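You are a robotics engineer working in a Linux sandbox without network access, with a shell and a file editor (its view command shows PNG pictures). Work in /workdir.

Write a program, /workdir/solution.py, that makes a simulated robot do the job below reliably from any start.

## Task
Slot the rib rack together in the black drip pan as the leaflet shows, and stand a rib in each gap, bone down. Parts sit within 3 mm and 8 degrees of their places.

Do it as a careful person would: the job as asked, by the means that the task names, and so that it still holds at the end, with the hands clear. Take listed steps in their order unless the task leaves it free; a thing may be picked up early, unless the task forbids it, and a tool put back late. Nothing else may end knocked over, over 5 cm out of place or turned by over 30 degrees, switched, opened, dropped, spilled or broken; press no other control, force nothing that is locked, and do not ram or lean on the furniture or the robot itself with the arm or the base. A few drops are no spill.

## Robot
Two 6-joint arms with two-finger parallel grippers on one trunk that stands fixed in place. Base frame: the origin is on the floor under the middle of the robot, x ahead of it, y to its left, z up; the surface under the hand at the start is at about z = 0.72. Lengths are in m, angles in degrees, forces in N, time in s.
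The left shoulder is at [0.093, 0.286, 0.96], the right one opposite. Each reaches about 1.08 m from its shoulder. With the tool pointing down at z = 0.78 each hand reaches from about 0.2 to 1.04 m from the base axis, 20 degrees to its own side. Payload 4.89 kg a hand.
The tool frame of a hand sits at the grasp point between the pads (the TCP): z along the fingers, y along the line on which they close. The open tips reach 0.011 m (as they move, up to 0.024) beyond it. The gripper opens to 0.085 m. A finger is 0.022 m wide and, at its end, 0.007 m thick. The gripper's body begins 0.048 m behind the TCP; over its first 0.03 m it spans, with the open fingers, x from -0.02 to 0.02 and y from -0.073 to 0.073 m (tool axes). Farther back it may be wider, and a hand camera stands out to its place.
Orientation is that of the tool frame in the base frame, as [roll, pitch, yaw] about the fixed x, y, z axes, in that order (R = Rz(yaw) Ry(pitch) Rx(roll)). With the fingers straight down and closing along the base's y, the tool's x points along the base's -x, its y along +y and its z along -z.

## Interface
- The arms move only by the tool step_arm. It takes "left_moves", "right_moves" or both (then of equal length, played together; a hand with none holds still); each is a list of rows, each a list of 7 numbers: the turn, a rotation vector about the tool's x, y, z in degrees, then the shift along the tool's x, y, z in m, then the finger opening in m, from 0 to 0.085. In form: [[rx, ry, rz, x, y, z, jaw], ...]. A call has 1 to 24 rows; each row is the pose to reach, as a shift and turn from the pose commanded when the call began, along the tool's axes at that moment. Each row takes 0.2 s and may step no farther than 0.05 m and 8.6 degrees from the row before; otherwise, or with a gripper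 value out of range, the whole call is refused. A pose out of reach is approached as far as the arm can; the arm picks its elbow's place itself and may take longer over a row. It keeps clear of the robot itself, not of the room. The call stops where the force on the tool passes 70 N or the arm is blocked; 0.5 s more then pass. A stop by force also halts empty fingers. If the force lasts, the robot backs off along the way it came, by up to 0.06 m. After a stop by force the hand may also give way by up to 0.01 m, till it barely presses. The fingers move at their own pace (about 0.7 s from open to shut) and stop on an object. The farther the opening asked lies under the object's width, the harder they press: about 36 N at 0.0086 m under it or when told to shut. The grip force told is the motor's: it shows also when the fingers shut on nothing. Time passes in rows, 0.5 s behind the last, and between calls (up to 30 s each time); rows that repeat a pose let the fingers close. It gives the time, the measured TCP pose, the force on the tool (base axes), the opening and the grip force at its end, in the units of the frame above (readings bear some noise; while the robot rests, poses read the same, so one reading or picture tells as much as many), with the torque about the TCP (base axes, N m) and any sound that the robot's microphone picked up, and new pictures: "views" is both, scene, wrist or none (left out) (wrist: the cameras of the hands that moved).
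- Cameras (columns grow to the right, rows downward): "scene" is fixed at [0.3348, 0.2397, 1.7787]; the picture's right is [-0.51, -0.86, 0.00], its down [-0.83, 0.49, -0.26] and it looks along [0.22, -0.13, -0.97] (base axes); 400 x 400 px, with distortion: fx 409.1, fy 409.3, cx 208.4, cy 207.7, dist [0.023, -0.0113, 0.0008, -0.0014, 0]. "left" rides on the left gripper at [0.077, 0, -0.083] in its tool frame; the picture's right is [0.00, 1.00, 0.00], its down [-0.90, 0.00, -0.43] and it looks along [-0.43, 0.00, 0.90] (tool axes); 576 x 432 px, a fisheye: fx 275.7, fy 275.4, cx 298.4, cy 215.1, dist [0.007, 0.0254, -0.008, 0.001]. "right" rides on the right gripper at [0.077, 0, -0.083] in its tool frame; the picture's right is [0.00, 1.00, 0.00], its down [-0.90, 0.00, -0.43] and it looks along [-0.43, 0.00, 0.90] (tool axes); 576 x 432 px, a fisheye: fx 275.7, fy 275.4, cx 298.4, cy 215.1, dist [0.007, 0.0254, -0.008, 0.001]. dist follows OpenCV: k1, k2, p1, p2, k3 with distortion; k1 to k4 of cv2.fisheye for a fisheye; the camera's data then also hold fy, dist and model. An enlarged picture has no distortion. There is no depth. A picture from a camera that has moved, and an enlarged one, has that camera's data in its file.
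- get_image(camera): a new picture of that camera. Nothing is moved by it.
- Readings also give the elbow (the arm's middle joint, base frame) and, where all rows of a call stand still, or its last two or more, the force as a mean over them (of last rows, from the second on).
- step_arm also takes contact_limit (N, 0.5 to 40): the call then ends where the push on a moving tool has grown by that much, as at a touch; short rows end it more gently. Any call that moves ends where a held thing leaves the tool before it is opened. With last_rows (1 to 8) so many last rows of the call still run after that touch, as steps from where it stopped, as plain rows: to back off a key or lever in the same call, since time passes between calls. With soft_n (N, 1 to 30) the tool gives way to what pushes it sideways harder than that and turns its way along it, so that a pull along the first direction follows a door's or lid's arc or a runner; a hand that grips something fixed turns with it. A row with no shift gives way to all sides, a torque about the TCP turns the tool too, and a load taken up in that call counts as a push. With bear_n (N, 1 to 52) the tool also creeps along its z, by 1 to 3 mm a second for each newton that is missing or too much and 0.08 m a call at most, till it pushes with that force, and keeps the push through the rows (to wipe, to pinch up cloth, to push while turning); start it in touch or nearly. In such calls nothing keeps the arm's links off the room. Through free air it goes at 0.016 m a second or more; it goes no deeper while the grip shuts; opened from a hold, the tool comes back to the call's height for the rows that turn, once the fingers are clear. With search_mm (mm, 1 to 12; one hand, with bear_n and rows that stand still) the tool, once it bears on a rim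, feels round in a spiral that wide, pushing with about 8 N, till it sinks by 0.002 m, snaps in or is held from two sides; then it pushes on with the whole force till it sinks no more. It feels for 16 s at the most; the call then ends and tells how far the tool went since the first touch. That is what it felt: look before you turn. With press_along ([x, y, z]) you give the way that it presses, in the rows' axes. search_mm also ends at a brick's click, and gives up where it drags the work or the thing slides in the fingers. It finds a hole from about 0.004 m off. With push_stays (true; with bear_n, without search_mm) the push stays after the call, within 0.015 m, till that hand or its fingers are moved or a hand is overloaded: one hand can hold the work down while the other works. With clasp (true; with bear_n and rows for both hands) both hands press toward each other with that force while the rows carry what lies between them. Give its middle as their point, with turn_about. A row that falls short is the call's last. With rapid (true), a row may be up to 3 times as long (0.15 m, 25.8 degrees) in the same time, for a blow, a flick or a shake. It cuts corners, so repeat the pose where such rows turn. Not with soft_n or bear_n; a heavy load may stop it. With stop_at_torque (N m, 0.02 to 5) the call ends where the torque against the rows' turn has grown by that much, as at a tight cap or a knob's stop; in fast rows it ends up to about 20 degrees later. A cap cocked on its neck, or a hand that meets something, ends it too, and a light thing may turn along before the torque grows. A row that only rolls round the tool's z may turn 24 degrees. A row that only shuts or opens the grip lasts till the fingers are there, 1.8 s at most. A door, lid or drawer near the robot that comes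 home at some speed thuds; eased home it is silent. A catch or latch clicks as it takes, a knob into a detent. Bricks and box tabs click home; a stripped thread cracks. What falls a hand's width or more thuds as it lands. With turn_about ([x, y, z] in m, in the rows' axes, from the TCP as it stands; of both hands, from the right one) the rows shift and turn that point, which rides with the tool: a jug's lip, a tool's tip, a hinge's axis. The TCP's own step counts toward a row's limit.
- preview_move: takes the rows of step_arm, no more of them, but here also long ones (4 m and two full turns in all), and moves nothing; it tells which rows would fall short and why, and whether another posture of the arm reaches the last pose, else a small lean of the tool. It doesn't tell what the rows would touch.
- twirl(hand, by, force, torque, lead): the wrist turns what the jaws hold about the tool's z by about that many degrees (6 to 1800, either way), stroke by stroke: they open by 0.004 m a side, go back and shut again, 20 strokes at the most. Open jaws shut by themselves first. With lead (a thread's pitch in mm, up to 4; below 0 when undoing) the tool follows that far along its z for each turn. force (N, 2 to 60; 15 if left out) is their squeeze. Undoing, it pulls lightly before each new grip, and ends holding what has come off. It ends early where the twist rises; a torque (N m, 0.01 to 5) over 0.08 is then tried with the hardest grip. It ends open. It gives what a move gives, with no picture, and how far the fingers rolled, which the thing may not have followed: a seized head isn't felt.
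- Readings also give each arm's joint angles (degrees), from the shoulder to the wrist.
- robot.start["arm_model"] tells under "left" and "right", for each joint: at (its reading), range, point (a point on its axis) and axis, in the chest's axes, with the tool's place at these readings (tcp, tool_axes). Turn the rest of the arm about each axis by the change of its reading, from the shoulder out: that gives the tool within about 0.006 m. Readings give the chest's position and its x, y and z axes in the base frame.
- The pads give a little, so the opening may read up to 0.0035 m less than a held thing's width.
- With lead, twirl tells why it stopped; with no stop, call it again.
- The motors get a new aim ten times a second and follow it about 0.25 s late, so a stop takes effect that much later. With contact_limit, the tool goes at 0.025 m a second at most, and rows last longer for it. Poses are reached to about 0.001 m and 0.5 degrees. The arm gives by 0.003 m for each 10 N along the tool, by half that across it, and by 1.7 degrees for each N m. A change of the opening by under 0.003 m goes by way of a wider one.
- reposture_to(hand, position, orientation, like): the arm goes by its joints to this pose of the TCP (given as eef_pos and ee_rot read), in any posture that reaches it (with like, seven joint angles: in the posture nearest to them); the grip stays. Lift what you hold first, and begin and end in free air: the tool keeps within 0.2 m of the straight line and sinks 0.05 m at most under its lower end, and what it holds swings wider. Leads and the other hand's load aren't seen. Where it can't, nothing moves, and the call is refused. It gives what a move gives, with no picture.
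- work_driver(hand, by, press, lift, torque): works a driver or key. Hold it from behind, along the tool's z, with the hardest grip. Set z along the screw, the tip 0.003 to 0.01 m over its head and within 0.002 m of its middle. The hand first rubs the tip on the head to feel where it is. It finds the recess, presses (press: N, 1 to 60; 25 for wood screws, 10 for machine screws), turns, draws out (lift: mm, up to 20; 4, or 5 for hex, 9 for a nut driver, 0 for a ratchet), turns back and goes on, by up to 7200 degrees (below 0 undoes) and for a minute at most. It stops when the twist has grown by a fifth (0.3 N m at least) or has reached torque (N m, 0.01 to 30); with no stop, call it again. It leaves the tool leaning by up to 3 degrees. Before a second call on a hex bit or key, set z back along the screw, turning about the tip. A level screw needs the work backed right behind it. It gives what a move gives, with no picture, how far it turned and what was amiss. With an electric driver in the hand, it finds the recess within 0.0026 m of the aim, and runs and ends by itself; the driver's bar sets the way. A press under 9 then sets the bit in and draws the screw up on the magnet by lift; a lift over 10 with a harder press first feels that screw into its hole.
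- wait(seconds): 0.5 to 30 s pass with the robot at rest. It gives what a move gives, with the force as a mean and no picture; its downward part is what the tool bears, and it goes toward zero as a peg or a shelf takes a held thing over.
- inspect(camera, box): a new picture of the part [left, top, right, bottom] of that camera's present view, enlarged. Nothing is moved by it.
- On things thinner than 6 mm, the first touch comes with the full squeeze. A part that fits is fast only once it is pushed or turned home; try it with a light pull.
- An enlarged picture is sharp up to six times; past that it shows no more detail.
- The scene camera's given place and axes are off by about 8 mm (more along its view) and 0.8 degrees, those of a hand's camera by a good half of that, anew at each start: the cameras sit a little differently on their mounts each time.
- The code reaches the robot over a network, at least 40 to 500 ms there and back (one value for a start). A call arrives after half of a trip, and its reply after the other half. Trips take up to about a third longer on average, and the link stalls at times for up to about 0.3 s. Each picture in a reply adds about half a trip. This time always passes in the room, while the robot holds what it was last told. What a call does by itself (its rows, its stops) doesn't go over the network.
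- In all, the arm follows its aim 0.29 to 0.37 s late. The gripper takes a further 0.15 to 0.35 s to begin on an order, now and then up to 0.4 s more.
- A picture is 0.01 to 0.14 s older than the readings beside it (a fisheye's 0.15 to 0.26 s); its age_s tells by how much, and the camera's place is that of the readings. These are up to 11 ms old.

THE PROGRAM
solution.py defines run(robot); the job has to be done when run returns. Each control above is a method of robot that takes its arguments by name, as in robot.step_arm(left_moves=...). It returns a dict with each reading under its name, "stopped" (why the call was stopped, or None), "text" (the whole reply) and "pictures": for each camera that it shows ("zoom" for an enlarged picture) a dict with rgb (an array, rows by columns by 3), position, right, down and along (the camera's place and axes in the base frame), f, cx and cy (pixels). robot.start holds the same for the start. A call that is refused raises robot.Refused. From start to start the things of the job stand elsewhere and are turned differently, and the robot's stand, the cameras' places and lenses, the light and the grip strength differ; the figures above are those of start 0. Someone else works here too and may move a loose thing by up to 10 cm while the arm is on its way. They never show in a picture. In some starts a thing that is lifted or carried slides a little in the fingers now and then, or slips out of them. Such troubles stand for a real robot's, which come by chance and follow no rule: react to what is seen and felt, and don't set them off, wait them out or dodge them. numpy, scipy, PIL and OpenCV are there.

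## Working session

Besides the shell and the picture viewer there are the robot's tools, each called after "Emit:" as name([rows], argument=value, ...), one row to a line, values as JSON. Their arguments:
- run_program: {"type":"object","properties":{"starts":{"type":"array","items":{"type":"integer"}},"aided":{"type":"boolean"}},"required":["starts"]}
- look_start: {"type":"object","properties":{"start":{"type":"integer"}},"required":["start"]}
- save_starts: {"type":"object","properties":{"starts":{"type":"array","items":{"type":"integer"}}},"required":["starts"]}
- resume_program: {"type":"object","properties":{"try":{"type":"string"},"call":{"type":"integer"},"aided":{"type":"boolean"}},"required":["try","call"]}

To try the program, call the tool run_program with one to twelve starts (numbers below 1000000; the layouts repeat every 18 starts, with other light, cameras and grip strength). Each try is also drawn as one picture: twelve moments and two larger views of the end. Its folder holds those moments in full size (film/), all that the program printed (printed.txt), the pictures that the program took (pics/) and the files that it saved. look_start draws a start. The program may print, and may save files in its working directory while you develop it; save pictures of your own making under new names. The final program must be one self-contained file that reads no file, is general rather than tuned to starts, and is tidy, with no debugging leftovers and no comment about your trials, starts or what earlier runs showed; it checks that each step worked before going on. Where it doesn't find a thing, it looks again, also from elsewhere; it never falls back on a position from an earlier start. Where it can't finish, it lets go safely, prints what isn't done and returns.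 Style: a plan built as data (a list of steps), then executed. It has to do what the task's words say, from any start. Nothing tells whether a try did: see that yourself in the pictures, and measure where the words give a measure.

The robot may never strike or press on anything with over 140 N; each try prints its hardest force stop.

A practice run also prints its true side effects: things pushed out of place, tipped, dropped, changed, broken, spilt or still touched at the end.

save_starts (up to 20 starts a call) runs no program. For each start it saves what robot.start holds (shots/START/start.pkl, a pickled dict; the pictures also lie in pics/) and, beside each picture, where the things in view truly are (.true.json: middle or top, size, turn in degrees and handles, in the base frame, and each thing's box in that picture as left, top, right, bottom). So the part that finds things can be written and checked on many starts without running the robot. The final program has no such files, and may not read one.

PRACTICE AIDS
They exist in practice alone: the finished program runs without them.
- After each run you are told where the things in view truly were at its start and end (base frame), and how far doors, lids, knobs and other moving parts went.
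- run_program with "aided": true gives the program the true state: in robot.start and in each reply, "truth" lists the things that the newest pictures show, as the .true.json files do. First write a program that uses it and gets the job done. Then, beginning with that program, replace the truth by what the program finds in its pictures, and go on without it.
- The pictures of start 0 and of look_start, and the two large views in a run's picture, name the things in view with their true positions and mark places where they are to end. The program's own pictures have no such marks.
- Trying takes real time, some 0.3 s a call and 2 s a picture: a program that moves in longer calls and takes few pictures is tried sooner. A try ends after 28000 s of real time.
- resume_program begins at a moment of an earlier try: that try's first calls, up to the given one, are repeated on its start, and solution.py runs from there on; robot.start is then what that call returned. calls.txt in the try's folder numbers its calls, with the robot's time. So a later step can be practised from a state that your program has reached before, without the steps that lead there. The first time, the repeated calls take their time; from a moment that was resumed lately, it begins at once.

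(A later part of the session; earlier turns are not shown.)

Emit:
run_program(starts=[148,150,151,153,155,157,166,168,171,173], aided=true)

```text
start 148: the program ran to its end; ended at 1800 s after 826 calls; force stops 0; side effects: none; picture: runs/024_start148/film.png
truly, at the start (base frame, m): long slotted rail middle [0.711, 0.153, 0.746], turned -3.0 degrees; long slotted rail middle [0.713, 0.188, 0.746], turned -3.0 degrees; divider plate middle [0.639, 0.227, 0.76], turned -3.0 degrees; divider plate middle [0.791, 0.218, 0.76], turned -3.0 degrees; divider plate middle [0.641, 0.262, 0.76], turned -3.0 degrees; divider plate middle [0.793, 0.253, 0.76], turned -3.0 degrees; divider plate middle [0.643, 0.297, 0.76], turned -3.0 degrees; rubbed beef rib middle [0.605, -0.036, 0.746], turned 85.0 degrees; rubbed beef rib middle [0.951, -0.276, 0.746], turned 131.0 degrees; rubbed beef rib middle [0.783, -0.352, 0.75], turned -87.0 degrees; rubbed beef rib middle [0.853, -0.35, 0.75], turned -90.0 degrees; grooved plate stand middle [0.715, 0.223, 0.73], turned -93.0 degrees; white rib tray middle [0.748, -0.353, 0.727], turned -88.0 degrees; black drip pan middle [0.76, -0.057, 0.732], turned -90.0 degrees; glaze cup middle [0.68, -0.496, 0.735], turned -90.0 degrees
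truly, at the end (base frame, m): long slotted rail middle [0.795, -0.056, 0.742], turned -90.0 degrees; long slotted rail middle [0.725, -0.056, 0.742], turned -90.0 degrees; divider plate middle [0.759, 0.053, 0.762], turned 0.0 degrees; divider plate middle [0.76, -0.001, 0.762], turned 0.0 degrees; divider plate middle [0.76, -0.056, 0.762], turned 0.0 degrees; divider plate middle [0.761, -0.111, 0.762], turned 0.0 degrees; divider plate middle [0.761, -0.167, 0.762], turned 0.0 degrees; rubbed beef rib middle [0.761, 0.028, 0.786], turned 0.0 degrees; rubbed beef rib middle [0.759, -0.084, 0.786], turned 179.0 degrees; rubbed beef rib middle [0.753, -0.075, 0.831], turned -8.0 degrees; rubbed beef rib middle [0.76, -0.027, 0.786], turned -1.0 degrees; glaze cup middle [0.68, -0.496, 0.735], turned -90.0 degrees; brown takeaway box left lid wing middle [0.627, -0.693, 0.721], turned to 0.0 degrees (shut 90.0, open 0.0)
truly, parts that move: brown takeaway box lid flap turns from 90 (shut) to 0 (open) degrees: 0 at the start, 0 to 0 on the way, 0 at the end; brown takeaway box left lid wing turns from 90 (shut) to 0 (open) degrees: 0 at the start, 0 to 0 on the way, 0 at the end; brown takeaway box right lid wing turns from 90 (shut) to 0 (open) degrees: 0 at the start, 0 to 0 on the way, 0 at the end
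Stopped: a rib could not be stood in its gap. Not done: a rib in gap 4; the last look at the ribs; hands clear.

start 150: the program ran to its end; ended at 619 s after 341 calls; force stops 0; side effects: none; picture: runs/024_start150/film.png
truly, at the start (base frame, m): long slotted rail middle [0.734, 0.185, 0.746], turned 2.0 degrees; long slotted rail middle [0.733, 0.22, 0.746], turned 2.0 degrees; divider plate middle [0.655, 0.252, 0.76], turned 2.0 degrees; divider plate middle [0.807, 0.258, 0.76], turned 2.0 degrees; divider plate middle [0.654, 0.287, 0.76], turned 2.0 degrees; divider plate middle [0.806, 0.293, 0.76], turned 2.0 degrees; divider plate middle [0.653, 0.322, 0.76], turned 2.0 degrees; rubbed beef rib middle [0.617, -0.289, 0.75], turned -87.0 degrees; rubbed beef rib middle [0.687, -0.288, 0.75], turned -92.0 degrees; rubbed beef rib middle [0.757, -0.287, 0.75], turned -88.0 degrees; rubbed beef rib middle [0.944, -0.115, 0.746], turned 68.0 degrees; grooved plate stand middle [0.731, 0.255, 0.73], turned -88.0 degrees; white rib tray middle [0.722, -0.288, 0.727], turned -89.0 degrees; black drip pan middle [0.76, -0.007, 0.732], turned -90.0 degrees; glaze cup middle [0.68, -0.446, 0.735], turned -90.0 degrees
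truly, at the end (base frame, m): long slotted rail middle [0.793, -0.004, 0.742], turned -89.0 degrees; long slotted rail middle [0.722, -0.006, 0.742], turned -89.0 degrees; divider plate middle [0.755, 0.105, 0.762], turned 1.0 degrees; divider plate middle [0.756, 0.05, 0.762], turned 1.0 degrees; divider plate middle [0.757, -0.005, 0.762], turned 1.0 degrees; divider plate middle [0.759, -0.06, 0.762], turned 1.0 degrees; divider plate middle [0.76, -0.115, 0.762], turned 1.0 degrees; rubbed beef rib middle [0.757, 0.024, 0.786], turned 1.0 degrees; rubbed beef rib middle [0.758, -0.032, 0.786], turned -179.0 degrees; rubbed beef rib middle [0.757, 0.079, 0.786], turned 1.0 degrees; rubbed beef rib middle [0.76, -0.088, 0.786], turned 1.0 degrees; brown takeaway box left lid wing middle [0.627, -0.643, 0.721], turned to 0.0 degrees (shut 90.0, open 0.0); glaze cup middle [0.68, -0.446, 0.735], turned -90.0 degrees; brown takeaway box left back ear middle [0.617, -0.755, 0.721], turned to 0.0 degrees (shut 90.0, open 0.0)
truly, parts that move: brown takeaway box lid flap turns from 90 (shut) to 0 (open) degrees: 0 at the start, 0 to 0 on the way, 0 at the end; brown takeaway box left lid wing turns from 90 (shut) to 0 (open) degrees: 0 at the start, 0 to 0 on the way, 0 at the end; brown takeaway box left back ear turns from 90 (shut) to 0 (open) degrees: 0 at the start, 0 to 0 on the way, 0 at the end

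start 151: the program ran to its end; ended at 754 s after 442 calls; force stops 0; side effects: none; picture: runs/024_start151/film.png
truly, at the start (base frame, m): long slotted rail middle [0.713, 0.29, 0.746], turned 1.0 degrees; long slotted rail middle [0.713, 0.325, 0.746], turned 1.0 degrees; divider plate middle [0.636, 0.359, 0.76], turned 1.0 degrees; divider plate middle [0.788, 0.362, 0.76], turned 1.0 degrees; divider plate middle [0.635, 0.394, 0.76], turned 1.0 degrees; divider plate middle [0.787, 0.397, 0.76], turned 1.0 degrees; divider plate middle [0.635, 0.429, 0.76], turned 1.0 degrees; rubbed beef rib middle [0.677, -0.202, 0.75], turned -87.0 degrees; rubbed beef rib middle [0.747, -0.201, 0.75], turned -92.0 degrees; rubbed beef rib middle [0.817, -0.2, 0.75], turned -88.0 degrees; rubbed beef rib middle [0.911, -0.208, 0.75], turned -85.0 degrees; grooved plate stand middle [0.712, 0.36, 0.73], turned -89.0 degrees; black drip pan middle [0.76, 0.093, 0.732], turned -90.0 degrees; white rib tray middle [0.782, -0.201, 0.727], turned -89.0 degrees; glaze cup middle [0.68, -0.346, 0.735], turned -90.0 degrees
truly, at the end (base frame, m): long slotted rail middle [0.796, 0.097, 0.742], turned 91.0 degrees; long slotted rail middle [0.726, 0.095, 0.742], turned -89.0 degrees; divider plate middle [0.758, 0.206, 0.762], turned 1.0 degrees; divider plate middle [0.759, 0.151, 0.762], turned 1.0 degrees; divider plate middle [0.76, 0.096, 0.762], turned 2.0 degrees; divider plate middle [0.762, 0.041, 0.762], turned 1.0 degrees; divider plate middle [0.763, -0.014, 0.762], turned 1.0 degrees; rubbed beef rib middle [0.76, 0.18, 0.786], turned 1.0 degrees; rubbed beef rib middle [0.762, 0.012, 0.786], turned -178.0 degrees; rubbed beef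 rib middle [0.763, 0.068, 0.786], turned -179.0 degrees; rubbed beef rib middle [0.76, 0.123, 0.786], turned 1.0 degrees; brown takeaway box left lid wing middle [0.627, -0.543, 0.721], turned to 0.0 degrees (shut 90.0, open 0.0); brown takeaway box left back ear middle [0.617, -0.655, 0.721], turned to 0.0 degrees (shut 90.0, open 0.0); brown takeaway box left side middle [0.617, -0.768, 0.721], turned to 0.0 degrees (shut 90.0, open 0.0)
truly, parts that move: brown takeaway box lid flap turns from 90 (shut) to 0 (open) degrees: 0 at the start, 0 to 0 on the way, 0 at the end; brown takeaway box left lid wing turns from 90 (shut) to 0 (open) degrees: 0 at the start, 0 to 0 on the way, 0 at the end; brown takeaway box left back ear turns from 90 (shut) to 0 (open) degrees: 0 at the start, 0 to 0 on the way, 0 at the end; brown takeaway box left side turns from 90 (shut) to 0 (open) degrees: 0 at the start, 0 to 0 on the way, 0 at the end; brown takeaway box lid turns from 90 (shut) to 0 (open) degrees: 0 at the start, 0 to 0 on the way, 0 at the end

start 153: the program ran to its end; ended at 1019 s after 464 calls; force stops 0; side effects: none; picture: runs/024_start153/film.png
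truly, at the start (base frame, m): long slotted rail middle [0.722, -0.011, 0.746], turned 2.0 degrees; long slotted rail middle [0.721, 0.024, 0.746], turned 2.0 degrees; divider plate middle [0.643, 0.055, 0.76], turned 2.0 degrees; divider plate middle [0.795, 0.062, 0.76], turned 2.0 degrees; divider plate middle [0.642, 0.09, 0.76], turned 2.0 degrees; divider plate middle [0.794, 0.097, 0.76], turned 2.0 degrees; divider plate middle [0.64, 0.125, 0.76], turned 2.0 degrees; rubbed beef rib middle [0.626, -0.498, 0.75], turned -87.0 degrees; rubbed beef rib middle [0.589, -0.25, 0.746], turned -76.0 degrees; rubbed beef rib middle [0.721, -0.477, 0.75], turned -72.0 degrees; rubbed beef rib middle [0.946, -0.381, 0.746], turned 96.0 degrees; grooved plate stand middle [0.719, 0.059, 0.73], turned -88.0 degrees; black drip pan middle [0.76, -0.207, 0.732], turned -90.0 degrees; white rib tray middle [0.731, -0.497, 0.727], turned -89.0 degrees
truly, at the end (base frame, m): long slotted rail middle [0.795, -0.207, 0.742], turned -90.0 degrees; long slotted rail middle [0.725, -0.206, 0.742], turned 90.0 degrees; divider plate middle [0.76, -0.097, 0.762], turned 0.0 degrees; divider plate middle [0.76, -0.151, 0.762], turned 0.0 degrees; divider plate middle [0.76, -0.206, 0.762], turned 0.0 degrees; divider plate middle [0.76, -0.262, 0.762], turned 0.0 degrees; divider plate middle [0.76, -0.317, 0.762], turned 0.0 degrees; rubbed beef rib middle [0.692, -0.449, 0.743], turned -9.0 degrees; rubbed beef rib middle [0.759, -0.178, 0.786], turned -1.0 degrees; rubbed beef rib middle [0.758, -0.123, 0.786], turned 0.0 degrees; rubbed beef rib middle [0.76, -0.235, 0.786], turned -180.0 degrees; glaze cup middle [0.68, -0.646, 0.735], turned -90.0 degrees; white rib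 tray middle [0.72, -0.49, 0.727], turned -89.0 degrees
truly, parts that move: brown takeaway box lid flap turns from 90 (shut) to 0 (open) degrees: 0 at the start, 0 to 0 on the way, 0 at the end; brown takeaway box left lid wing turns from 90 (shut) to 0 (open) degrees: 0 at the start, 0 to 0 on the way, 0 at the end; brown takeaway box right lid wing turns from 90 (shut) to 0 (open) degrees: 0 at the start, 0 to 0 on the way, 0 at the end
Stopped: a rib could not be stood in its gap. Not done: a rib in gap 4; the last look at the ribs; hands clear.

start 155: the program ran to its end; ended at 818 s after 391 calls; force stops 0; side effects: none; picture: runs/024_start155/film.png
truly, at the start (base frame, m): long slotted rail middle [0.81, 0.09, 0.746], turned -3.0 degrees; long slotted rail middle [0.812, 0.125, 0.746], turned -3.0 degrees; divider plate middle [0.738, 0.164, 0.76], turned -3.0 degrees; divider plate middle [0.89, 0.156, 0.76], turned -3.0 degrees; divider plate middle [0.74, 0.199, 0.76], turned -3.0 degrees; divider plate middle [0.891, 0.191, 0.76], turned -3.0 degrees; divider plate middle [0.742, 0.234, 0.76], turned -3.0 degrees; rubbed beef rib middle [0.618, -0.386, 0.75], turned -89.0 degrees; rubbed beef rib middle [0.931, -0.172, 0.746], turned -91.0 degrees; rubbed beef rib middle [0.719, -0.401, 0.75], turned 59.0 degrees; rubbed beef rib middle [0.848, -0.406, 0.75], turned 91.0 degrees; black drip pan middle [0.76, -0.107, 0.732], turned -90.0 degrees; grooved plate stand middle [0.814, 0.16, 0.73], turned -93.0 degrees; white rib tray middle [0.723, -0.389, 0.727], turned -91.0 degrees
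truly, at the end (base frame, m): long slotted rail middle [0.795, -0.108, 0.742], turned -90.0 degrees; long slotted rail middle [0.725, -0.108, 0.742], turned 90.0 degrees; divider plate middle [0.76, 0.002, 0.762], turned 0.0 degrees; divider plate middle [0.76, -0.053, 0.762], turned 0.0 degrees; divider plate middle [0.76, -0.108, 0.762], turned 0.0 degrees; divider plate middle [0.76, -0.162, 0.762], turned 0.0 degrees; divider plate middle [0.76, -0.218, 0.762], turned 0.0 degrees; rubbed beef rib middle [0.76, -0.136, 0.786], turned 0.0 degrees; rubbed beef rib middle [0.76, -0.191, 0.786], turned 0.0 degrees; rubbed beef rib middle [0.76, -0.024, 0.786], turned 0.0 degrees; rubbed beef rib middle [0.759, -0.079, 0.786], turned -180.0 degrees; glaze cup middle [0.68, -0.546, 0.735], turned -90.0 degrees; brown takeaway box left lid wing middle [0.627, -0.743, 0.721], turned to 0.0 degrees (shut 90.0, open 0.0)
truly, parts that move: brown takeaway box lid flap turns from 90 (shut) to 0 (open) degrees: 0 at the start, 0 to 0 on the way, 0 at the end; brown takeaway box left lid wing turns from 90 (shut) to 0 (open) degrees: 0 at the start, 0 to 0 on the way, 0 at the end; brown takeaway box lid turns from 90 (shut) to 0 (open) degrees: 0 at the start, 0 to 0 on the way, 0 at the end

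start 157: the program ran to its end; ended at 581 s after 331 calls; force stops 0; side effects: none; picture: runs/024_start157/film.png
truly, at the start (base frame, m): long slotted rail middle [0.766, 0.103, 0.746], turned 8.0 degrees; long slotted rail middle [0.761, 0.137, 0.746], turned 8.0 degrees; divider plate middle [0.681, 0.161, 0.76], turned 8.0 degrees; divider plate middle [0.831, 0.183, 0.76], turned 8.0 degrees; divider plate middle [0.676, 0.196, 0.76], turned 8.0 degrees; divider plate middle [0.826, 0.218, 0.76], turned 8.0 degrees; divider plate middle [0.671, 0.23, 0.76], turned 8.0 degrees; rubbed beef rib middle [0.614, -0.406, 0.75], turned -87.0 degrees; rubbed beef rib middle [0.684, -0.404, 0.75], turned -92.0 degrees; rubbed beef rib middle [0.754, -0.403, 0.75], turned -88.0 degrees; rubbed beef rib middle [0.824, -0.401, 0.75], turned -91.0 degrees; grooved plate stand middle [0.756, 0.172, 0.73], turned -82.0 degrees; white rib tray middle [0.719, -0.404, 0.727], turned -89.0 degrees; black drip pan middle [0.71, -0.107, 0.732], turned -90.0 degrees; slaw cup middle [0.75, -0.546, 0.735], turned -90.0 degrees; glaze cup middle [0.63, -0.546, 0.735], turned -90.0 degrees
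truly, at the end (base frame, m): long slotted rail middle [0.745, -0.108, 0.742], turned 90.0 degrees; long slotted rail middle [0.675, -0.108, 0.742], turned 90.0 degrees; divider plate middle [0.71, 0.002, 0.762], turned 0.0 degrees; divider plate middle [0.71, -0.053, 0.762], turned 0.0 degrees; divider plate middle [0.71, -0.108, 0.762], turned 0.0 degrees; divider plate middle [0.711, -0.163, 0.762], turned 0.0 degrees; divider plate middle [0.711, -0.217, 0.762], turned 0.0 degrees; rubbed beef rib middle [0.711, -0.191, 0.786], turned -180.0 degrees; rubbed beef rib middle [0.71, -0.079, 0.786], turned -180.0 degrees; rubbed beef rib middle [0.71, -0.024, 0.786], turned 0.0 degrees; rubbed beef rib middle [0.711, -0.135, 0.786], turned -179.0 degrees; glaze cup middle [0.63, -0.546, 0.735], turned -90.0 degrees; brown takeaway box left lid wing middle [0.577, -0.743, 0.721], turned to 0.0 degrees (shut 90.0, open 0.0); brown takeaway box lid flap middle [0.69, -0.643, 0.721], turned to 0.0 degrees (shut 90.0, open 0.0)
truly, parts that move: brown takeaway box lid flap turns from 90 (shut) to 0 (open) degrees: 0 at the start, 0 to 0 on the way, 0 at the end; brown takeaway box left lid wing turns from 90 (shut) to 0 (open) degrees: 0 at the start, 0 to 0 on the way, 0 at the end; brown takeaway box lid turns from 90 (shut) to 0 (open) degrees: 0 at the start, 0 to 0 on the way, 0 at the end

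start 166: the program ran to its end; ended at 653 s after 337 calls; force stops 0; side effects: none; picture: runs/024_start166/film.png
truly, at the start (base frame, m): long slotted rail middle [0.711, 0.153, 0.746], turned -3.0 degrees; long slotted rail middle [0.713, 0.188, 0.746], turned -3.0 degrees; divider plate middle [0.639, 0.227, 0.76], turned -3.0 degrees; divider plate middle [0.791, 0.218, 0.76], turned -3.0 degrees; divider plate middle [0.641, 0.262, 0.76], turned -3.0 degrees; divider plate middle [0.793, 0.253, 0.76], turned -3.0 degrees; divider plate middle [0.643, 0.297, 0.76], turned -3.0 degrees; rubbed beef rib middle [0.605, -0.036, 0.746], turned 85.0 degrees; rubbed beef rib middle [0.951, -0.276, 0.746], turned 131.0 degrees; rubbed beef rib middle [0.783, -0.352, 0.75], turned -87.0 degrees; rubbed beef rib middle [0.853, -0.35, 0.75], turned -90.0 degrees; grooved plate stand middle [0.715, 0.223, 0.73], turned -93.0 degrees; black drip pan middle [0.76, -0.057, 0.732], turned -90.0 degrees; white rib tray middle [0.748, -0.353, 0.727], turned -88.0 degrees
truly, at the end (base frame, m): long slotted rail middle [0.795, -0.056, 0.742], turned -90.0 degrees; long slotted rail middle [0.725, -0.057, 0.742], turned -90.0 degrees; divider plate middle [0.76, 0.054, 0.762], turned 0.0 degrees; divider plate middle [0.76, -0.002, 0.762], turned 0.0 degrees; divider plate middle [0.76, -0.057, 0.762], turned 0.0 degrees; divider plate middle [0.76, -0.111, 0.762], turned 0.0 degrees; divider plate middle [0.761, -0.167, 0.762], turned 0.0 degrees; rubbed beef rib middle [0.76, 0.027, 0.786], turned 0.0 degrees; rubbed beef rib middle [0.76, -0.139, 0.786], turned -178.0 degrees; rubbed beef rib middle [0.761, -0.085, 0.786], turned 0.0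 degrees; rubbed beef rib middle [0.761, -0.028, 0.786], turned 0.0 degrees; glaze cup middle [0.68, -0.496, 0.735], turned -90.0 degrees; brown takeaway box left lid wing middle [0.627, -0.693, 0.721], turned to 0.0 degrees (shut 90.0, open 0.0)
truly, parts that move: brown takeaway box lid flap turns from 90 (shut) to 0 (open) degrees: 0 at the start, 0 to 0 on the way, 0 at the end; brown takeaway box left lid wing turns from 90 (shut) to 0 (open) degrees: 0 at the start, 0 to 0 on the way, 0 at the end

start 168: the program ran to its end; ended at 1117 s after 513 calls; force stops 0; side effects: none; picture: runs/024_start168/film.png
truly, at the start (base frame, m): long slotted rail middle [0.734, 0.185, 0.746], turned 2.0 degrees; long slotted rail middle [0.733, 0.22, 0.746], turned 2.0 degrees; divider plate middle [0.655, 0.252, 0.76], turned 2.0 degrees; divider plate middle [0.807, 0.258, 0.76], turned 2.0 degrees; divider plate middle [0.654, 0.287, 0.76], turned 2.0 degrees; divider plate middle [0.806, 0.293, 0.76], turned 2.0 degrees; divider plate middle [0.653, 0.322, 0.76], turned 2.0 degrees; rubbed beef rib middle [0.617, -0.289, 0.75], turned -87.0 degrees; rubbed beef rib middle [0.687, -0.288, 0.75], turned -92.0 degrees; rubbed beef rib middle [0.757, -0.287, 0.75], turned -88.0 degrees; rubbed beef rib middle [0.944, -0.115, 0.746], turned 68.0 degrees; white rib tray middle [0.722, -0.288, 0.727], turned -89.0 degrees; glaze cup middle [0.68, -0.446, 0.735], turned -90.0 degrees; slaw cup middle [0.8, -0.446, 0.735], turned -90.0 degrees; black drip pan middle [0.76, -0.007, 0.732], turned -90.0 degrees; grooved plate stand middle [0.731, 0.255, 0.73], turned -88.0 degrees
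truly, at the end (base frame, m): long slotted rail middle [0.795, -0.007, 0.742], turned -90.0 degrees; long slotted rail middle [0.725, -0.008, 0.742], turned -90.0 degrees; divider plate middle [0.76, 0.103, 0.762], turned 0.0 degrees; divider plate middle [0.76, 0.048, 0.762], turned 0.0 degrees; divider plate middle [0.76, -0.117, 0.762], turned 0.0 degrees; divider plate middle [0.761, -0.007, 0.762], turned 0.0 degrees; divider plate middle [0.761, -0.062, 0.762], turned 0.0 degrees; rubbed beef rib middle [0.762, 0.021, 0.786], turned 0.0 degrees; rubbed beef rib middle [0.76, -0.089, 0.786], turned 180.0 degrees; rubbed beef rib middle [0.761, 0.077, 0.786], turned 0.0 degrees; rubbed beef rib middle [0.761, -0.034, 0.786], turned 0.0 degrees; brown takeaway box left lid wing middle [0.627, -0.643, 0.721], turned to 0.0 degrees (shut 90.0, open 0.0); glaze cup middle [0.68, -0.446, 0.735], turned -90.0 degrees; brown takeaway box left back ear middle [0.617, -0.755, 0.721], turned to 0.0 degrees (shut 90.0, open 0.0)
truly, parts that move: brown takeaway box lid flap turns from 90 (shut) to 0 (open) degrees: 0 at the start, 0 to 0 on the way, 0 at the end; brown takeaway box left lid wing turns from 90 (shut) to 0 (open) degrees: 0 at the start, 0 to 0 on the way, 0 at the end; brown takeaway box left back ear turns from 90 (shut) to 0 (open) degrees: 0 at the start, 0 to 0 on the way, 0 at the end; brown takeaway box right lid wing turns from 90 (shut) to 0 (open) degrees: 0 at the start, 0 to 0 on the way, 0 at the end

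start 171: the program ran to its end; ended at 538 s after 331 calls; force stops 0; side effects: none; picture: runs/024_start171/film.png
truly, at the start (base frame, m): long slotted rail middle [0.722, -0.011, 0.746], turned 2.0 degrees; long slotted rail middle [0.721, 0.024, 0.746], turned 2.0 degrees; divider plate middle [0.643, 0.055, 0.76], turned 2.0 degrees; divider plate middle [0.795, 0.062, 0.76], turned 2.0 degrees; divider plate middle [0.642, 0.09, 0.76], turned 2.0 degrees; divider plate middle [0.794, 0.097, 0.76], turned 2.0 degrees; divider plate middle [0.64, 0.125, 0.76], turned 2.0 degrees; rubbed beef rib middle [0.626, -0.498, 0.75], turned -87.0 degrees; rubbed beef rib middle [0.589, -0.25, 0.746], turned -76.0 degrees; rubbed beef rib middle [0.721, -0.477, 0.75], turned -72.0 degrees; rubbed beef rib middle [0.946, -0.381, 0.746], turned 96.0 degrees; grooved plate stand middle [0.719, 0.059, 0.73], turned -88.0 degrees; white rib tray middle [0.731, -0.497, 0.727], turned -89.0 degrees; black drip pan middle [0.76, -0.207, 0.732], turned -90.0 degrees; glaze cup middle [0.68, -0.646, 0.735], turned -90.0 degrees
truly, at the end (base frame, m): long slotted rail middle [0.795, -0.208, 0.742], turned 90.0 degrees; long slotted rail middle [0.725, -0.208, 0.742], turned -90.0 degrees; divider plate middle [0.76, -0.098, 0.762], turned 0.0 degrees; divider plate middle [0.76, -0.153, 0.762], turned 0.0 degrees; divider plate middle [0.76, -0.208, 0.762], turned 0.0 degrees; divider plate middle [0.76, -0.263, 0.762], turned 0.0 degrees; divider plate middle [0.761, -0.318, 0.762], turned 0.0 degrees; rubbed beef rib middle [0.761, -0.292, 0.786], turned 0.0 degrees; rubbed beef rib middle [0.759, -0.18, 0.786], turned 0.0 degrees; rubbed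 beef rib middle [0.76, -0.125, 0.786], turned 0.0 degrees; rubbed beef rib middle [0.761, -0.236, 0.786], turned -180.0 degrees; glaze cup middle [0.68, -0.646, 0.735], turned -90.0 degrees
truly, parts that move: brown takeaway box lid flap turns from 90 (shut) to 0 (open) degrees: 0 at the start, 0 to 0 on the way, 0 at the end; brown takeaway box left lid wing turns from 90 (shut) to 0 (open) degrees: 0 at the start, 0 to 0 on the way, 0 at the end

start 173: the program ran to its end; ended at 697 s after 409 calls; force stops 0; side effects: none; picture: runs/024_start173/film.png
truly, at the start (base frame, m): long slotted rail middle [0.81, 0.09, 0.746], turned -3.0 degrees; long slotted rail middle [0.812, 0.125, 0.746], turned -3.0 degrees; divider plate middle [0.738, 0.164, 0.76], turned -3.0 degrees; divider plate middle [0.89, 0.156, 0.76], turned -3.0 degrees; divider plate middle [0.74, 0.199, 0.76], turned -3.0 degrees; divider plate middle [0.891, 0.191, 0.76], turned -3.0 degrees; divider plate middle [0.742, 0.234, 0.76], turned -3.0 degrees; rubbed beef rib middle [0.618, -0.386, 0.75], turned -89.0 degrees; rubbed beef rib middle [0.931, -0.172, 0.746], turned -91.0 degrees; rubbed beef rib middle [0.719, -0.401, 0.75], turned 59.0 degrees; rubbed beef rib middle [0.848, -0.406, 0.75], turned 91.0 degrees; white rib tray middle [0.723, -0.389, 0.727], turned -91.0 degrees; glaze cup middle [0.68, -0.546, 0.735], turned -90.0 degrees; slaw cup middle [0.8, -0.546, 0.735], turned -90.0 degrees; black drip pan middle [0.76, -0.107, 0.732], turned -90.0 degrees; grooved plate stand middle [0.814, 0.16, 0.73], turned -93.0 degrees
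truly, at the end (base frame, m): long slotted rail middle [0.795, -0.107, 0.742], turned 90.0 degrees; long slotted rail middle [0.725, -0.107, 0.742], turned 90.0 degrees; divider plate middle [0.759, 0.004, 0.762], turned 0.0 degrees; divider plate middle [0.759, -0.051, 0.762], turned 0.0 degrees; divider plate middle [0.759, -0.107, 0.762], turned 0.0 degrees; divider plate middle [0.759, -0.162, 0.762], turned 0.0 degrees; divider plate middle [0.76, -0.216, 0.762], turned 0.0 degrees; rubbed beef rib middle [0.762, -0.134, 0.786], turned 0.0 degrees; rubbed beef rib middle [0.759, -0.19, 0.786], turned 180.0 degrees; rubbed beef rib middle [0.761, -0.023, 0.786], turned 0.0 degrees; rubbed beef rib middle [0.761, -0.078, 0.786], turned 180.0 degrees; glaze cup middle [0.68, -0.546, 0.735], turned -90.0 degrees; brown takeaway box left lid wing middle [0.627, -0.743, 0.721], turned to 0.0 degrees (shut 90.0, open 0.0)
truly, parts that move: brown takeaway box lid flap turns from 90 (shut) to 0 (open) degrees: 0 at the start, 0 to 0 on the way, 0 at the end; brown takeaway box left lid wing turns from 90 (shut) to 0 (open) degrees: 0 at the start, 0 to 0 on the way, 0 at the end; brown takeaway box lid turns from 90 (shut) to 0 (open) degrees: 0 at the start, 0 to 0 on the way, 0 at the end
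```

```bash
cd /workdir/dev; python3 brief.py '024_*'; python3 lg.py 024_start148 | awk '$1>330 || /!!/' | grep -v "check_pan" | cut -c1-200 | tail -90
```

```text
024_start148 raR raR diR diR diR diR diR lr4 lr4 riR riR SLIP-rib@230 lower:Dropped(@230 lr4/90 riR riR SLIP-rib@294 hand_over:Dropped(@294 take:Dropped(@294 lr2 lr2 lr2 lr2 lr2 lr1 lr2 lr2 lr2 lr2 lr2 lr2 lr1 lr2 lr2 lr2 lr2 lr2 lr2 lr2 lr2 lr1 lr3/90 lr3/90 lr3/90 lr2 lr1 lr2 lr2 lr2 lr2 lr2 lr2 lr2 lr2 lr2 lr1 lr1 lr1 lr2 lr2 lr2 lr1 lr2 lr2 lr2 lr2 lr2 lr2 lr2 lr2 lr2 lr2 lr2 lr1 lr2 lr2 lr1 lr1 lr1 lr2 lr2 lr2 lr1 lr3/90 lr3/90 lr3/90 lr2 lr1 lr2
024_start150 raL w3 raL diR diR diR diR diR lr4 lr4 riR riR SLIP-rib@264 lower:Dropped(@264 lr4 riR riR riR
024_start151 raL w15 !!53:stopped in row 13 (left hand): lower:Dropped(@58 ff=90 g(0,1) hand_over@103 raL raL diL diL diL diL diL lr4 lr4 lr4 riL SLIP-rib@278 lower:Dropped(@278 lr4/15 riL riR take:Dropped(@337 lr4 riR SLIP-rib@354 lower:Dropped(@354 lr4 riR riR riR
024_start153 raR raR diR diR diR diR diR lr4 lr4 lr4 riR riR SLIP-rib@266 lower:Dropped(@266 lr4 riR riR SLIP-rib@302 lower:Dropped(@302 lr4/102 shove@318 lr4/90 shove@335 lr4/90 shove@351 lr4/90 shove@367 lr4/90 shove@383 lr4/90 shove@399 lr4/90 shove@416 lr4/90 shove@435 lr4/90 shove@451 lr4/90
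024_start155 raR raR diR diR diR diR diR lr4 lr4 lr4 riR riR SLIP-rib@246 lower:Dropped(@246 lr4/54 shove@263 lr4/90 hand_over@291 riR riR riR SLIP-rib@333 lower:Dropped(@333 lr4/90 hand_over@360 riL lr4
024_start157 raR raR diR diR diR diR diR lr4 riR SLIP-rib@205 lower:Dropped(@205 lr4/90 riR riR riR SLIP-rib@265 lower:Dropped(@265 lr4/90 riR hand_over@307 riL
024_start166 raR raR diR diR diR diR diR lr4 lr4 riR riR SLIP-rib@232 lower:Dropped(@232 lr4 riR riR riR SLIP-rib@289 lower:Dropped(@289 lr4 riR
024_start168 raL raL diR diR diR !!151:stopped in row 7 (right hand): lower:Dropped(@151 ff=90 g(0,1) diR diR w6 hand_over@259 diR lr4 lr4 lr4 riR SLIP-rib@301 lower:Dropped(@301 lr4 riR riR riR riR SLIP-rib@378 lower:Dropped(@378 lr4/65 take:Dropped(@397 lr4 riR set_down@419 lr4 riR riN@446 lr4 riR riR
024_start171 raR raR take:Dropped(@88 g(0,0) diR diR diR diR diR lr4 lr4 lr4 riR riR SLIP-rib@253 lower:Dropped(@253 lr4 riR riR SLIP-rib@291 lower:Dropped(@291 lr4/15 riR
024_start173 raR raR diR diR diR diR diR lr4 lr4 lr4 riR riR SLIP-rib@263 lower:Dropped(@263 lr4/17 riR riR riR SLIP-rib@323 lower:Dropped(@323 lr4 riR riR riR
337 648 locate_ribs 2 [(0.76, 0.029, 0.785, 0), (0.76, -0.026, 0.785, 0)]
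347 673 locate_ribs 1 [(0.762, 0.029, 0.786, 0)]
353 688 locate_ribs 2 [(0.759, -0.025, 0.788, 0), (0.762, 0.029, 0.786, 0)]
359 702 locate_ribs 2 [(0.762, -0.027, 0.784, 0), (0.761, 0.028, 0.786, 0)]
365 715 locate_ribs 2 [(0.761, 0.029, 0.786, 0), (0.759, -0.024, 0.791, 0)]
371 728 locate_ribs 2 [(0.761, 0.029, 0.786, 0), (0.759, -0.024, 0.791, 0)]
377 740 locate_ribs 2 [(0.761, 0.029, 0.786, 0), (0.759, -0.024, 0.791, 0)]
391 774 locate_ribs 2 [(0.76, 0.028, 0.787, 0), (0.761, -0.026, 0.786, 0)]
405 813 locate_ribs 1 [(0.761, 0.029, 0.785, 0)]
411 833 locate_ribs 2 [(0.76, 0.028, 0.782, 0), (0.758, -0.025, 0.788, 0)]
417 844 locate_ribs 2 [(0.761, 0.029, 0.786, 0), (0.759, -0.024, 0.791, 0)]
427 870 locate_ribs 2 [(0.76, 0.028, 0.787, 0), (0.759, -0.025, 0.79, 0)]
433 887 locate_ribs 2 [(0.76, 0.028, 0.787, 0), (0.759, -0.025, 0.79, 0)]
439 897 locate_ribs 2 [(0.76, 0.028, 0.787, 0), (0.759, -0.025, 0.79, 0)]
449 919 locate_ribs 2 [(0.76, 0.028, 0.786, 0), (0.761, -0.026, 0.787, 0)]
455 935 locate_ribs 2 [(0.761, 0.029, 0.787, 0), (0.761, -0.026, 0.79, 8)]
461 948 locate_ribs 2 [(0.761, 0.029, 0.785, 0), (0.762, -0.03, 0.783, 0)]
471 970 locate_ribs 1 [(0.76, 0.028, 0.786, 0)]
485 1007 locate_ribs 3 [(0.761, -0.027, 0.786, 0), (0.761, 0.028, 0.786, 0), (0.754, -0.075, 0.831, 90)]
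491 1023 locate_ribs 3 [(0.761, -0.027, 0.786, 0), (0.761, 0.028, 0.786, 0), (0.754, -0.075, 0.831, 90)]
497 1032 locate_ribs 3 [(0.761, -0.027, 0.786, 0), (0.761, 0.028, 0.786, 0), (0.754, -0.075, 0.831, 90)]
507 1054 locate_ribs 2 [(0.76, 0.029, 0.785, 0), (0.76, -0.026, 0.785, 0)]
517 1079 locate_ribs 1 [(0.762, 0.029, 0.786, 0)]
523 1096 locate_ribs 2 [(0.76, -0.025, 0.788, 0), (0.762, 0.029, 0.786, 0)]
529 1109 locate_ribs 2 [(0.761, -0.027, 0.784, 0), (0.761, 0.028, 0.786, 0)]
535 1122 locate_ribs 2 [(0.761, 0.029, 0.786, 0), (0.759, -0.024, 0.791, 0)]
541 1134 locate_ribs 2 [(0.761, 0.029, 0.786, 0), (0.759, -0.024, 0.791, 0)]
547 1147 locate_ribs 2 [(0.761, 0.029, 0.786, 0), (0.759, -0.024, 0.791, 0)]
557 1169 locate_ribs 2 [(0.76, 0.029, 0.786, 0), (0.761, -0.026, 0.784, 0)]
563 1183 locate_ribs 2 [(0.759, -0.027, 0.787, 0), (0.76, 0.029, 0.786, 0)]
569 1198 locate_ribs 2 [(0.761, 0.028, 0.783, 0), (0.759, -0.028, 0.786, 0)]
575 1210 locate_ribs 2 [(0.761, 0.029, 0.786, 0), (0.759, -0.024, 0.79, 0)]
585 1232 locate_ribs 1 [(0.76, 0.028, 0.787, 0)]
591 1250 locate_ribs 1 [(0.76, 0.028, 0.787, 0)]
597 1260 locate_ribs 1 [(0.76, 0.028, 0.787, 0)]
607 1282 locate_ribs 2 [(0.76, 0.028, 0.786, 0), (0.761, -0.026, 0.787, 0)]
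617 1311 locate_ribs 2 [(0.762, 0.029, 0.785, 0), (0.76, -0.026, 0.787, 0)]
623 1326 locate_ribs 2 [(0.761, 0.029, 0.786, 0), (0.762, -0.03, 0.783, 0)]
633 1348 locate_ribs 1 [(0.76, 0.028, 0.787, 0)]
639 1364 locate_ribs 2 [(0.761, -0.027, 0.785, 0), (0.761, 0.028, 0.786, 0)]
645 1377 locate_ribs 2 [(0.761, -0.027, 0.785, 0), (0.761, 0.028, 0.786, 0)]
651 1386 locate_ribs 2 [(0.761, -0.027, 0.785, 0), (0.761, 0.028, 0.786, 0)]
657 1399 locate_ribs 2 [(0.76, -0.027, 0.785, 0), (0.759, 0.029, 0.785, 0)]
663 1413 locate_ribs 2 [(0.761, 0.029, 0.787, 0), (0.76, -0.026, 0.786, 0)]
669 1425 locate_ribs 2 [(0.761, -0.026, 0.787, 0), (0.761, 0.029, 0.787, 0)]
675 1438 locate_ribs 2 [(0.761, -0.027, 0.784, 0), (0.761, 0.028, 0.786, 0)]
681 1451 locate_ribs 2 [(0.761, 0.029, 0.786, 0), (0.759, -0.024, 0.792, 8)]
687 1464 locate_ribs 2 [(0.761, 0.029, 0.786, 0), (0.759, -0.024, 0.792, 8)]
693 1476 locate_ribs 2 [(0.761, 0.029, 0.786, 0), (0.759, -0.024, 0.792, 8)]
699 1488 locate_ribs 2 [(0.761, 0.029, 0.785, 0), (0.761, -0.027, 0.783, 0)]
709 1512 locate_ribs 1 [(0.762, 0.029, 0.785, 0)]
715 1530 locate_ribs 2 [(0.762, 0.027, 0.78, 8), (0.759, -0.026, 0.787, 0)]
721 1542 locate_ribs 2 [(0.761, 0.029, 0.786, 0), (0.759, -0.024, 0.792, 8)]
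731 1568 locate_ribs 1 [(0.76, 0.028, 0.786, 0)]
737 1586 locate_ribs 1 [(0.76, 0.028, 0.786, 0)]
743 1596 locate_ribs 1 [(0.76, 0.028, 0.786, 0)]
753 1618 locate_ribs 2 [(0.76, 0.028, 0.786, 0), (0.761, -0.026, 0.787, 0)]
759 1635 locate_ribs 2 [(0.762, 0.029, 0.787, 0), (0.761, -0.026, 0.79, 9)]
765 1648 locate_ribs 2 [(0.761, 0.029, 0.785, 0), (0.762, -0.03, 0.783, 0)]
775 1670 locate_ribs 1 [(0.76, 0.028, 0.787, 0)]
785 1699 locate_ribs 3 [(0.762, -0.026, 0.785, 0), (0.761, 0.028, 0.787, 0), (0.753, -0.074, 0.832, 90)]
791 1713 locate_ribs 3 [(0.762, -0.026, 0.785, 0), (0.761, 0.028, 0.787, 0), (0.753, -0.074, 0.832, 90)]
797 1722 locate_ribs 3 [(0.762, -0.026, 0.785, 0), (0.761, 0.028, 0.787, 0), (0.753, -0.074, 0.832, 90)]
807 1747 locate_ribs 2 [(0.76, 0.029, 0.786, 0), (0.76, -0.026, 0.785, 0)]
817 1776 locate_ribs 1 [(0.762, 0.029, 0.786, 0)]
823 1792 locate_ribs 2 [(0.76, -0.026, 0.788, 0), (0.762, 0.029, 0.786, 0)]
```

```bash
cd /workdir/dev; python3 lg.py 024_start153 | awk '$1>295' | grep -v "check_pan" | cut -c1-200 | head -30;  python3 lg.py 024_start148 288 300 rib | cut -c1-250; python3 lg.py 024_start168 | awk '$1>375' | grep -v "check_pan" | cut -c1-200 | head -40
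```

```text
298 550 close_on rib right True 0.0378 [ 1.6 -0.1  0.5]
300 553 take rib right right [ 0.6249 -0.4987  0.749 ] 0.2185
302 557 SLIP rib [ 0.7401 -0.3193  0.8927]
302 557 lower raised Dropped()
312 577 locate_ribs 4 [(0.759, -0.236, 0.786, 0), (0.76, -0.177, 0.784, 0), (0.758, -0.122, 0.785, 0), (0.687, -0.432, 0.749, 102)]
318 602 shove [ 0.6869 -0.4325  0.7493] right [ 0.0622 -0.0321 -0.    ] 30.0
328 620 locate_ribs 4 [(0.733, -0.463, 0.743, 90), (0.759, -0.236, 0.786, 0), (0.76, -0.177, 0.784, 0), (0.758, -0.122, 0.785, 0)]
335 651 shove [ 0.7325 -0.4626  0.7431] right [-0.0955  0.0545 -0.    ] 3.7557
345 673 locate_ribs 4 [(0.646, -0.439, 0.743, 90), (0.759, -0.236, 0.786, 0), (0.76, -0.177, 0.784, 0), (0.758, -0.122, 0.785, 0)]
351 697 shove [ 0.6456 -0.4392  0.7426] right [ 0.0695 -0.0083  0.    ] 30.0
361 717 locate_ribs 4 [(0.7, -0.449, 0.743, 90), (0.759, -0.236, 0.786, 0), (0.76, -0.177, 0.784, 0), (0.758, -0.122, 0.785, 0)]
367 744 shove [ 0.7003 -0.4494  0.7425] right [ 0.069 -0.012  0.   ] 30.0
377 763 locate_ribs 4 [(0.755, -0.463, 0.743, 90), (0.759, -0.236, 0.786, 0), (0.76, -0.177, 0.784, 0), (0.758, -0.122, 0.785, 0)]
383 792 shove [ 0.7547 -0.4626  0.7426] right [ 0.0683 -0.0156  0.    ] 30.0
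393 810 locate_ribs 4 [(0.807, -0.478, 0.743, 90), (0.759, -0.236, 0.786, 0), (0.76, -0.177, 0.784, 0), (0.758, -0.122, 0.785, 0)]
399 838 shove [ 0.807  -0.4782  0.7428] right [ 0.0673 -0.0192  0.    ] 30.0
409 857 locate_ribs 4 [(0.857, -0.5, 0.743, 90), (0.759, -0.236, 0.786, 0), (0.76, -0.177, 0.784, 0), (0.758, -0.122, 0.785, 0)]
416 885 shove [ 0.8573 -0.5003  0.7429] right [-0.0648  0.0265 -0.    ] 30.0
427 908 locate_ribs 4 [(0.804, -0.482, 0.743, 90), (0.759, -0.236, 0.786, 0), (0.76, -0.177, 0.784, 0), (0.758, -0.122, 0.785, 0)]
435 947 shove [ 0.8044 -0.482   0.7426] right [-0.1799  0.0612 -0.    ] 5.8617
445 967 locate_ribs 4 [(0.637, -0.44, 0.743, 90), (0.759, -0.236, 0.786, 0), (0.76, -0.177, 0.784, 0), (0.758, -0.122, 0.785, 0)]
451 989 shove [ 0.6372 -0.4405  0.7426] right [ 0.0697 -0.0062  0.    ] 30.0
461 1010 locate_ribs 4 [(0.692, -0.449, 0.743, 90), (0.759, -0.236, 0.786, 0), (0.76, -0.177, 0.784, 0), (0.758, -0.122, 0.785, 0)]
288 536.5 l close_on take [0.6962, -0.2443, 0.8026] [-179.8, 15.1, 161.2] w 0.0763 F [-0.8, 0.3, -0.3]  (0.759, -0.083, 0.786, -180.0, 0) (0.76, -0.027, 0.786, -1.0, 0) (0.728, -0.256, 0.754, -18.0, 97) (0.76, 0.028, 0.786, 0.0, 0)
289 538.8 l close_on take [0.6955, -0.2449, 0.7688] [-179.8, 15.2, 161.2] w 0.0763 F [1.1, 1.3, 0.3]  
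290 540.6 l set_jaw close_on [0.6954, -0.2454, 0.7691] [-179.8, 15.2, 161.2] w 0.0544 F [-1.1, -2.2, 1.0]  (0.728, -0.256, 0.754, -18.0, 96)
290 541 close_on rib left True 0.0544 [-1.1 -2.2  1. ]
291 542.1 l lift _arming [0.6944, -0.2446, 0.7886] [-179.8, 15.0, 161.2] w 0.052 F [-0.2, 0.7, -2.4]  (0.726, -0.256, 0.767, -19.0, 90)
292 543.7 l go travel [0.6946, -0.2434, 0.8683] [-179.8, 15.0, 161.2] w 0.052 F [0.4, 0.1, -2.0]  (0.726, -0.254, 0.847, -19.0, 90)
293 547.0 l go travel [0.7297, -0.0466, 0.8872] [-134.0, 10.8, -169.3] w 0.0642 F [0.0, -0.2, 0.2]  (0.759, -0.084, 0.786, 179.0, 0) (0.753, -0.075, 0.831, -8.0, 90) (0.761, 0.028, 0.786, 0.0, 0)
294 548.8 l go travel [0.7297, -0.0466, 0.887] [-134.0, 10.8, -169.3] w 0.0405 F [-0.3, 0.0, 0.4]  
294 549 SLIP rib [ 0.7297 -0.0466  0.887 ]
294 549 hand_over raised Dropped()
294 549 take raised Dropped()
295 551.7 l go travel [0.7426, -0.0467, 0.9265] [179.9, 0.0, -179.7] w 0.0853 F [0.1, -0.7, -0.6]  
296 pic l look view_from 
297 554.5 l go travel [0.6601, -0.0834, 0.9116] [164.2, 27.0, 172.5] w 0.0853 F [1.2, 0.2, 0.7]  
298 pic l look view_from 
299 557.7 l go travel [0.7187, 0.0159, 0.9173] [-157.7, 7.5, -177.0] w 0.0853 F [0.8, 0.3, -0.1]  
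300 pic l look view_from 
376 812 take rib right right [ 0.6873 -0.2869  0.7486] 0.2201
378 818 SLIP rib [ 0.7605 -0.0318  0.8927]
378 818 lower raised Dropped()
388 841 locate_ribs 4 [(0.76, 0.079, 0.786, 0), (0.944, -0.115, 0.745, 0), (0.76, 0.022, 0.792, 8), (0.749, -0.089, 0.79, 65)]
391 861 confirm rib 0.001 [ 0.7495 -0.0895  0.7901]
393 864 confirm rib 0.0002 [ 0.7493 -0.0894  0.7901]
396 875 close_on rib left True 0.052 [-3.   7.9 13.9]
397 876 take raised Dropped()
403 886 locate_ribs 4 [(0.749, -0.082, 0.786, 0), (0.762, 0.022, 0.784, 0), (0.763, 0.08, 0.785, 0), (0.945, -0.113, 0.746, 0)]
406 899 confirm rib 0.0017 [ 0.9445 -0.1145  0.7458]
408 901 confirm rib 0.0003 [ 0.9445 -0.1142  0.7458]
411 908 close_on rib right True 0.038 [-0.3  0.6  0.9]
413 911 take rib right right [ 0.9445 -0.1142  0.7458] 1.0403
419 927 set_down [ 0.7578 -0.287   0.7489]
425 940 locate_ribs 4 [(0.759, -0.286, 0.75, 0), (0.749, -0.083, 0.786, 0), (0.762, 0.022, 0.784, 0), (0.763, 0.08, 0.785, 0)]
427 949 confirm rib 0.0007 [ 0.7589 -0.2852  0.7497]
429 951 confirm rib 0.0004 [ 0.7591 -0.2855  0.7497]
432 958 close_on rib right True 0.0378 [-0.8 -0.6  0.5]
434 962 take rib right right [ 0.7591 -0.2855  0.7497] 5.9144
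440 975 lower a rib in gap 3 [ 0.7351 -0.0336  0.8238] [ 0.0001 -0.0003 -0.0009]
444 981 confirm rib 0.0023 [ 0.7583 -0.0333  0.786 ]
446 1001 confirm rib None [ 0.7485 -0.0827  0.7865]
446 1001 take rib right None [ 0.7485 -0.0827  0.7865] 11.2315
452 1011 locate_ribs 4 [(0.758, -0.033, 0.786, 0), (0.761, 0.022, 0.786, 0), (0.762, 0.079, 0.786, 0), (0.749, -0.087, 0.786, 0)]
454 1018 confirm rib 0.0008 [ 0.7478 -0.0873  0.7861]
456 1020 confirm rib 0.0003 [ 0.748  -0.0873  0.7861]
459 1026 close_on rib right True 0.0381 [-0.6 -0.3  0.4]
461 1030 take rib right right [ 0.748  -0.0873  0.7861] 4.1985
467 1040 lower a rib in gap 4 [ 0.7377 -0.0893  0.8233] [-0.0003  0.0001  0.0005]
471 1047 confirm rib 0.0004 [ 0.7604 -0.0881  0.786 ]
473 1050 confirm rib 0.0018 [0.7614 0.0781 0.786 ]
475 1053 confirm rib 0.0013 [0.7616 0.0223 0.786 ]
477 1056 confirm rib 0.0025 [ 0.7583 -0.0333  0.786 ]
479 1058 confirm rib 0.0011 [ 0.7597 -0.0883  0.786 ]
483 1065 confirm rib 0.0002 [ 0.758  -0.0334  0.786 ]
485 1068 confirm rib 0.0001 [ 0.758  -0.0333  0.786 ]
488 1074 close_on rib right True 0.0379 [ 0.4 -0.5  0.1]
490 1078 take rib right right [ 0.758  -0.0333  0.786 ] 4.2075
496 1088 lower a rib in gap 3 [ 0.7608 -0.0337  0.819 ] [-0.0001  0.0003  0.0003]
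500 1095 confirm rib 0.0005 [ 0.7604 -0.0329  0.786 ]
```

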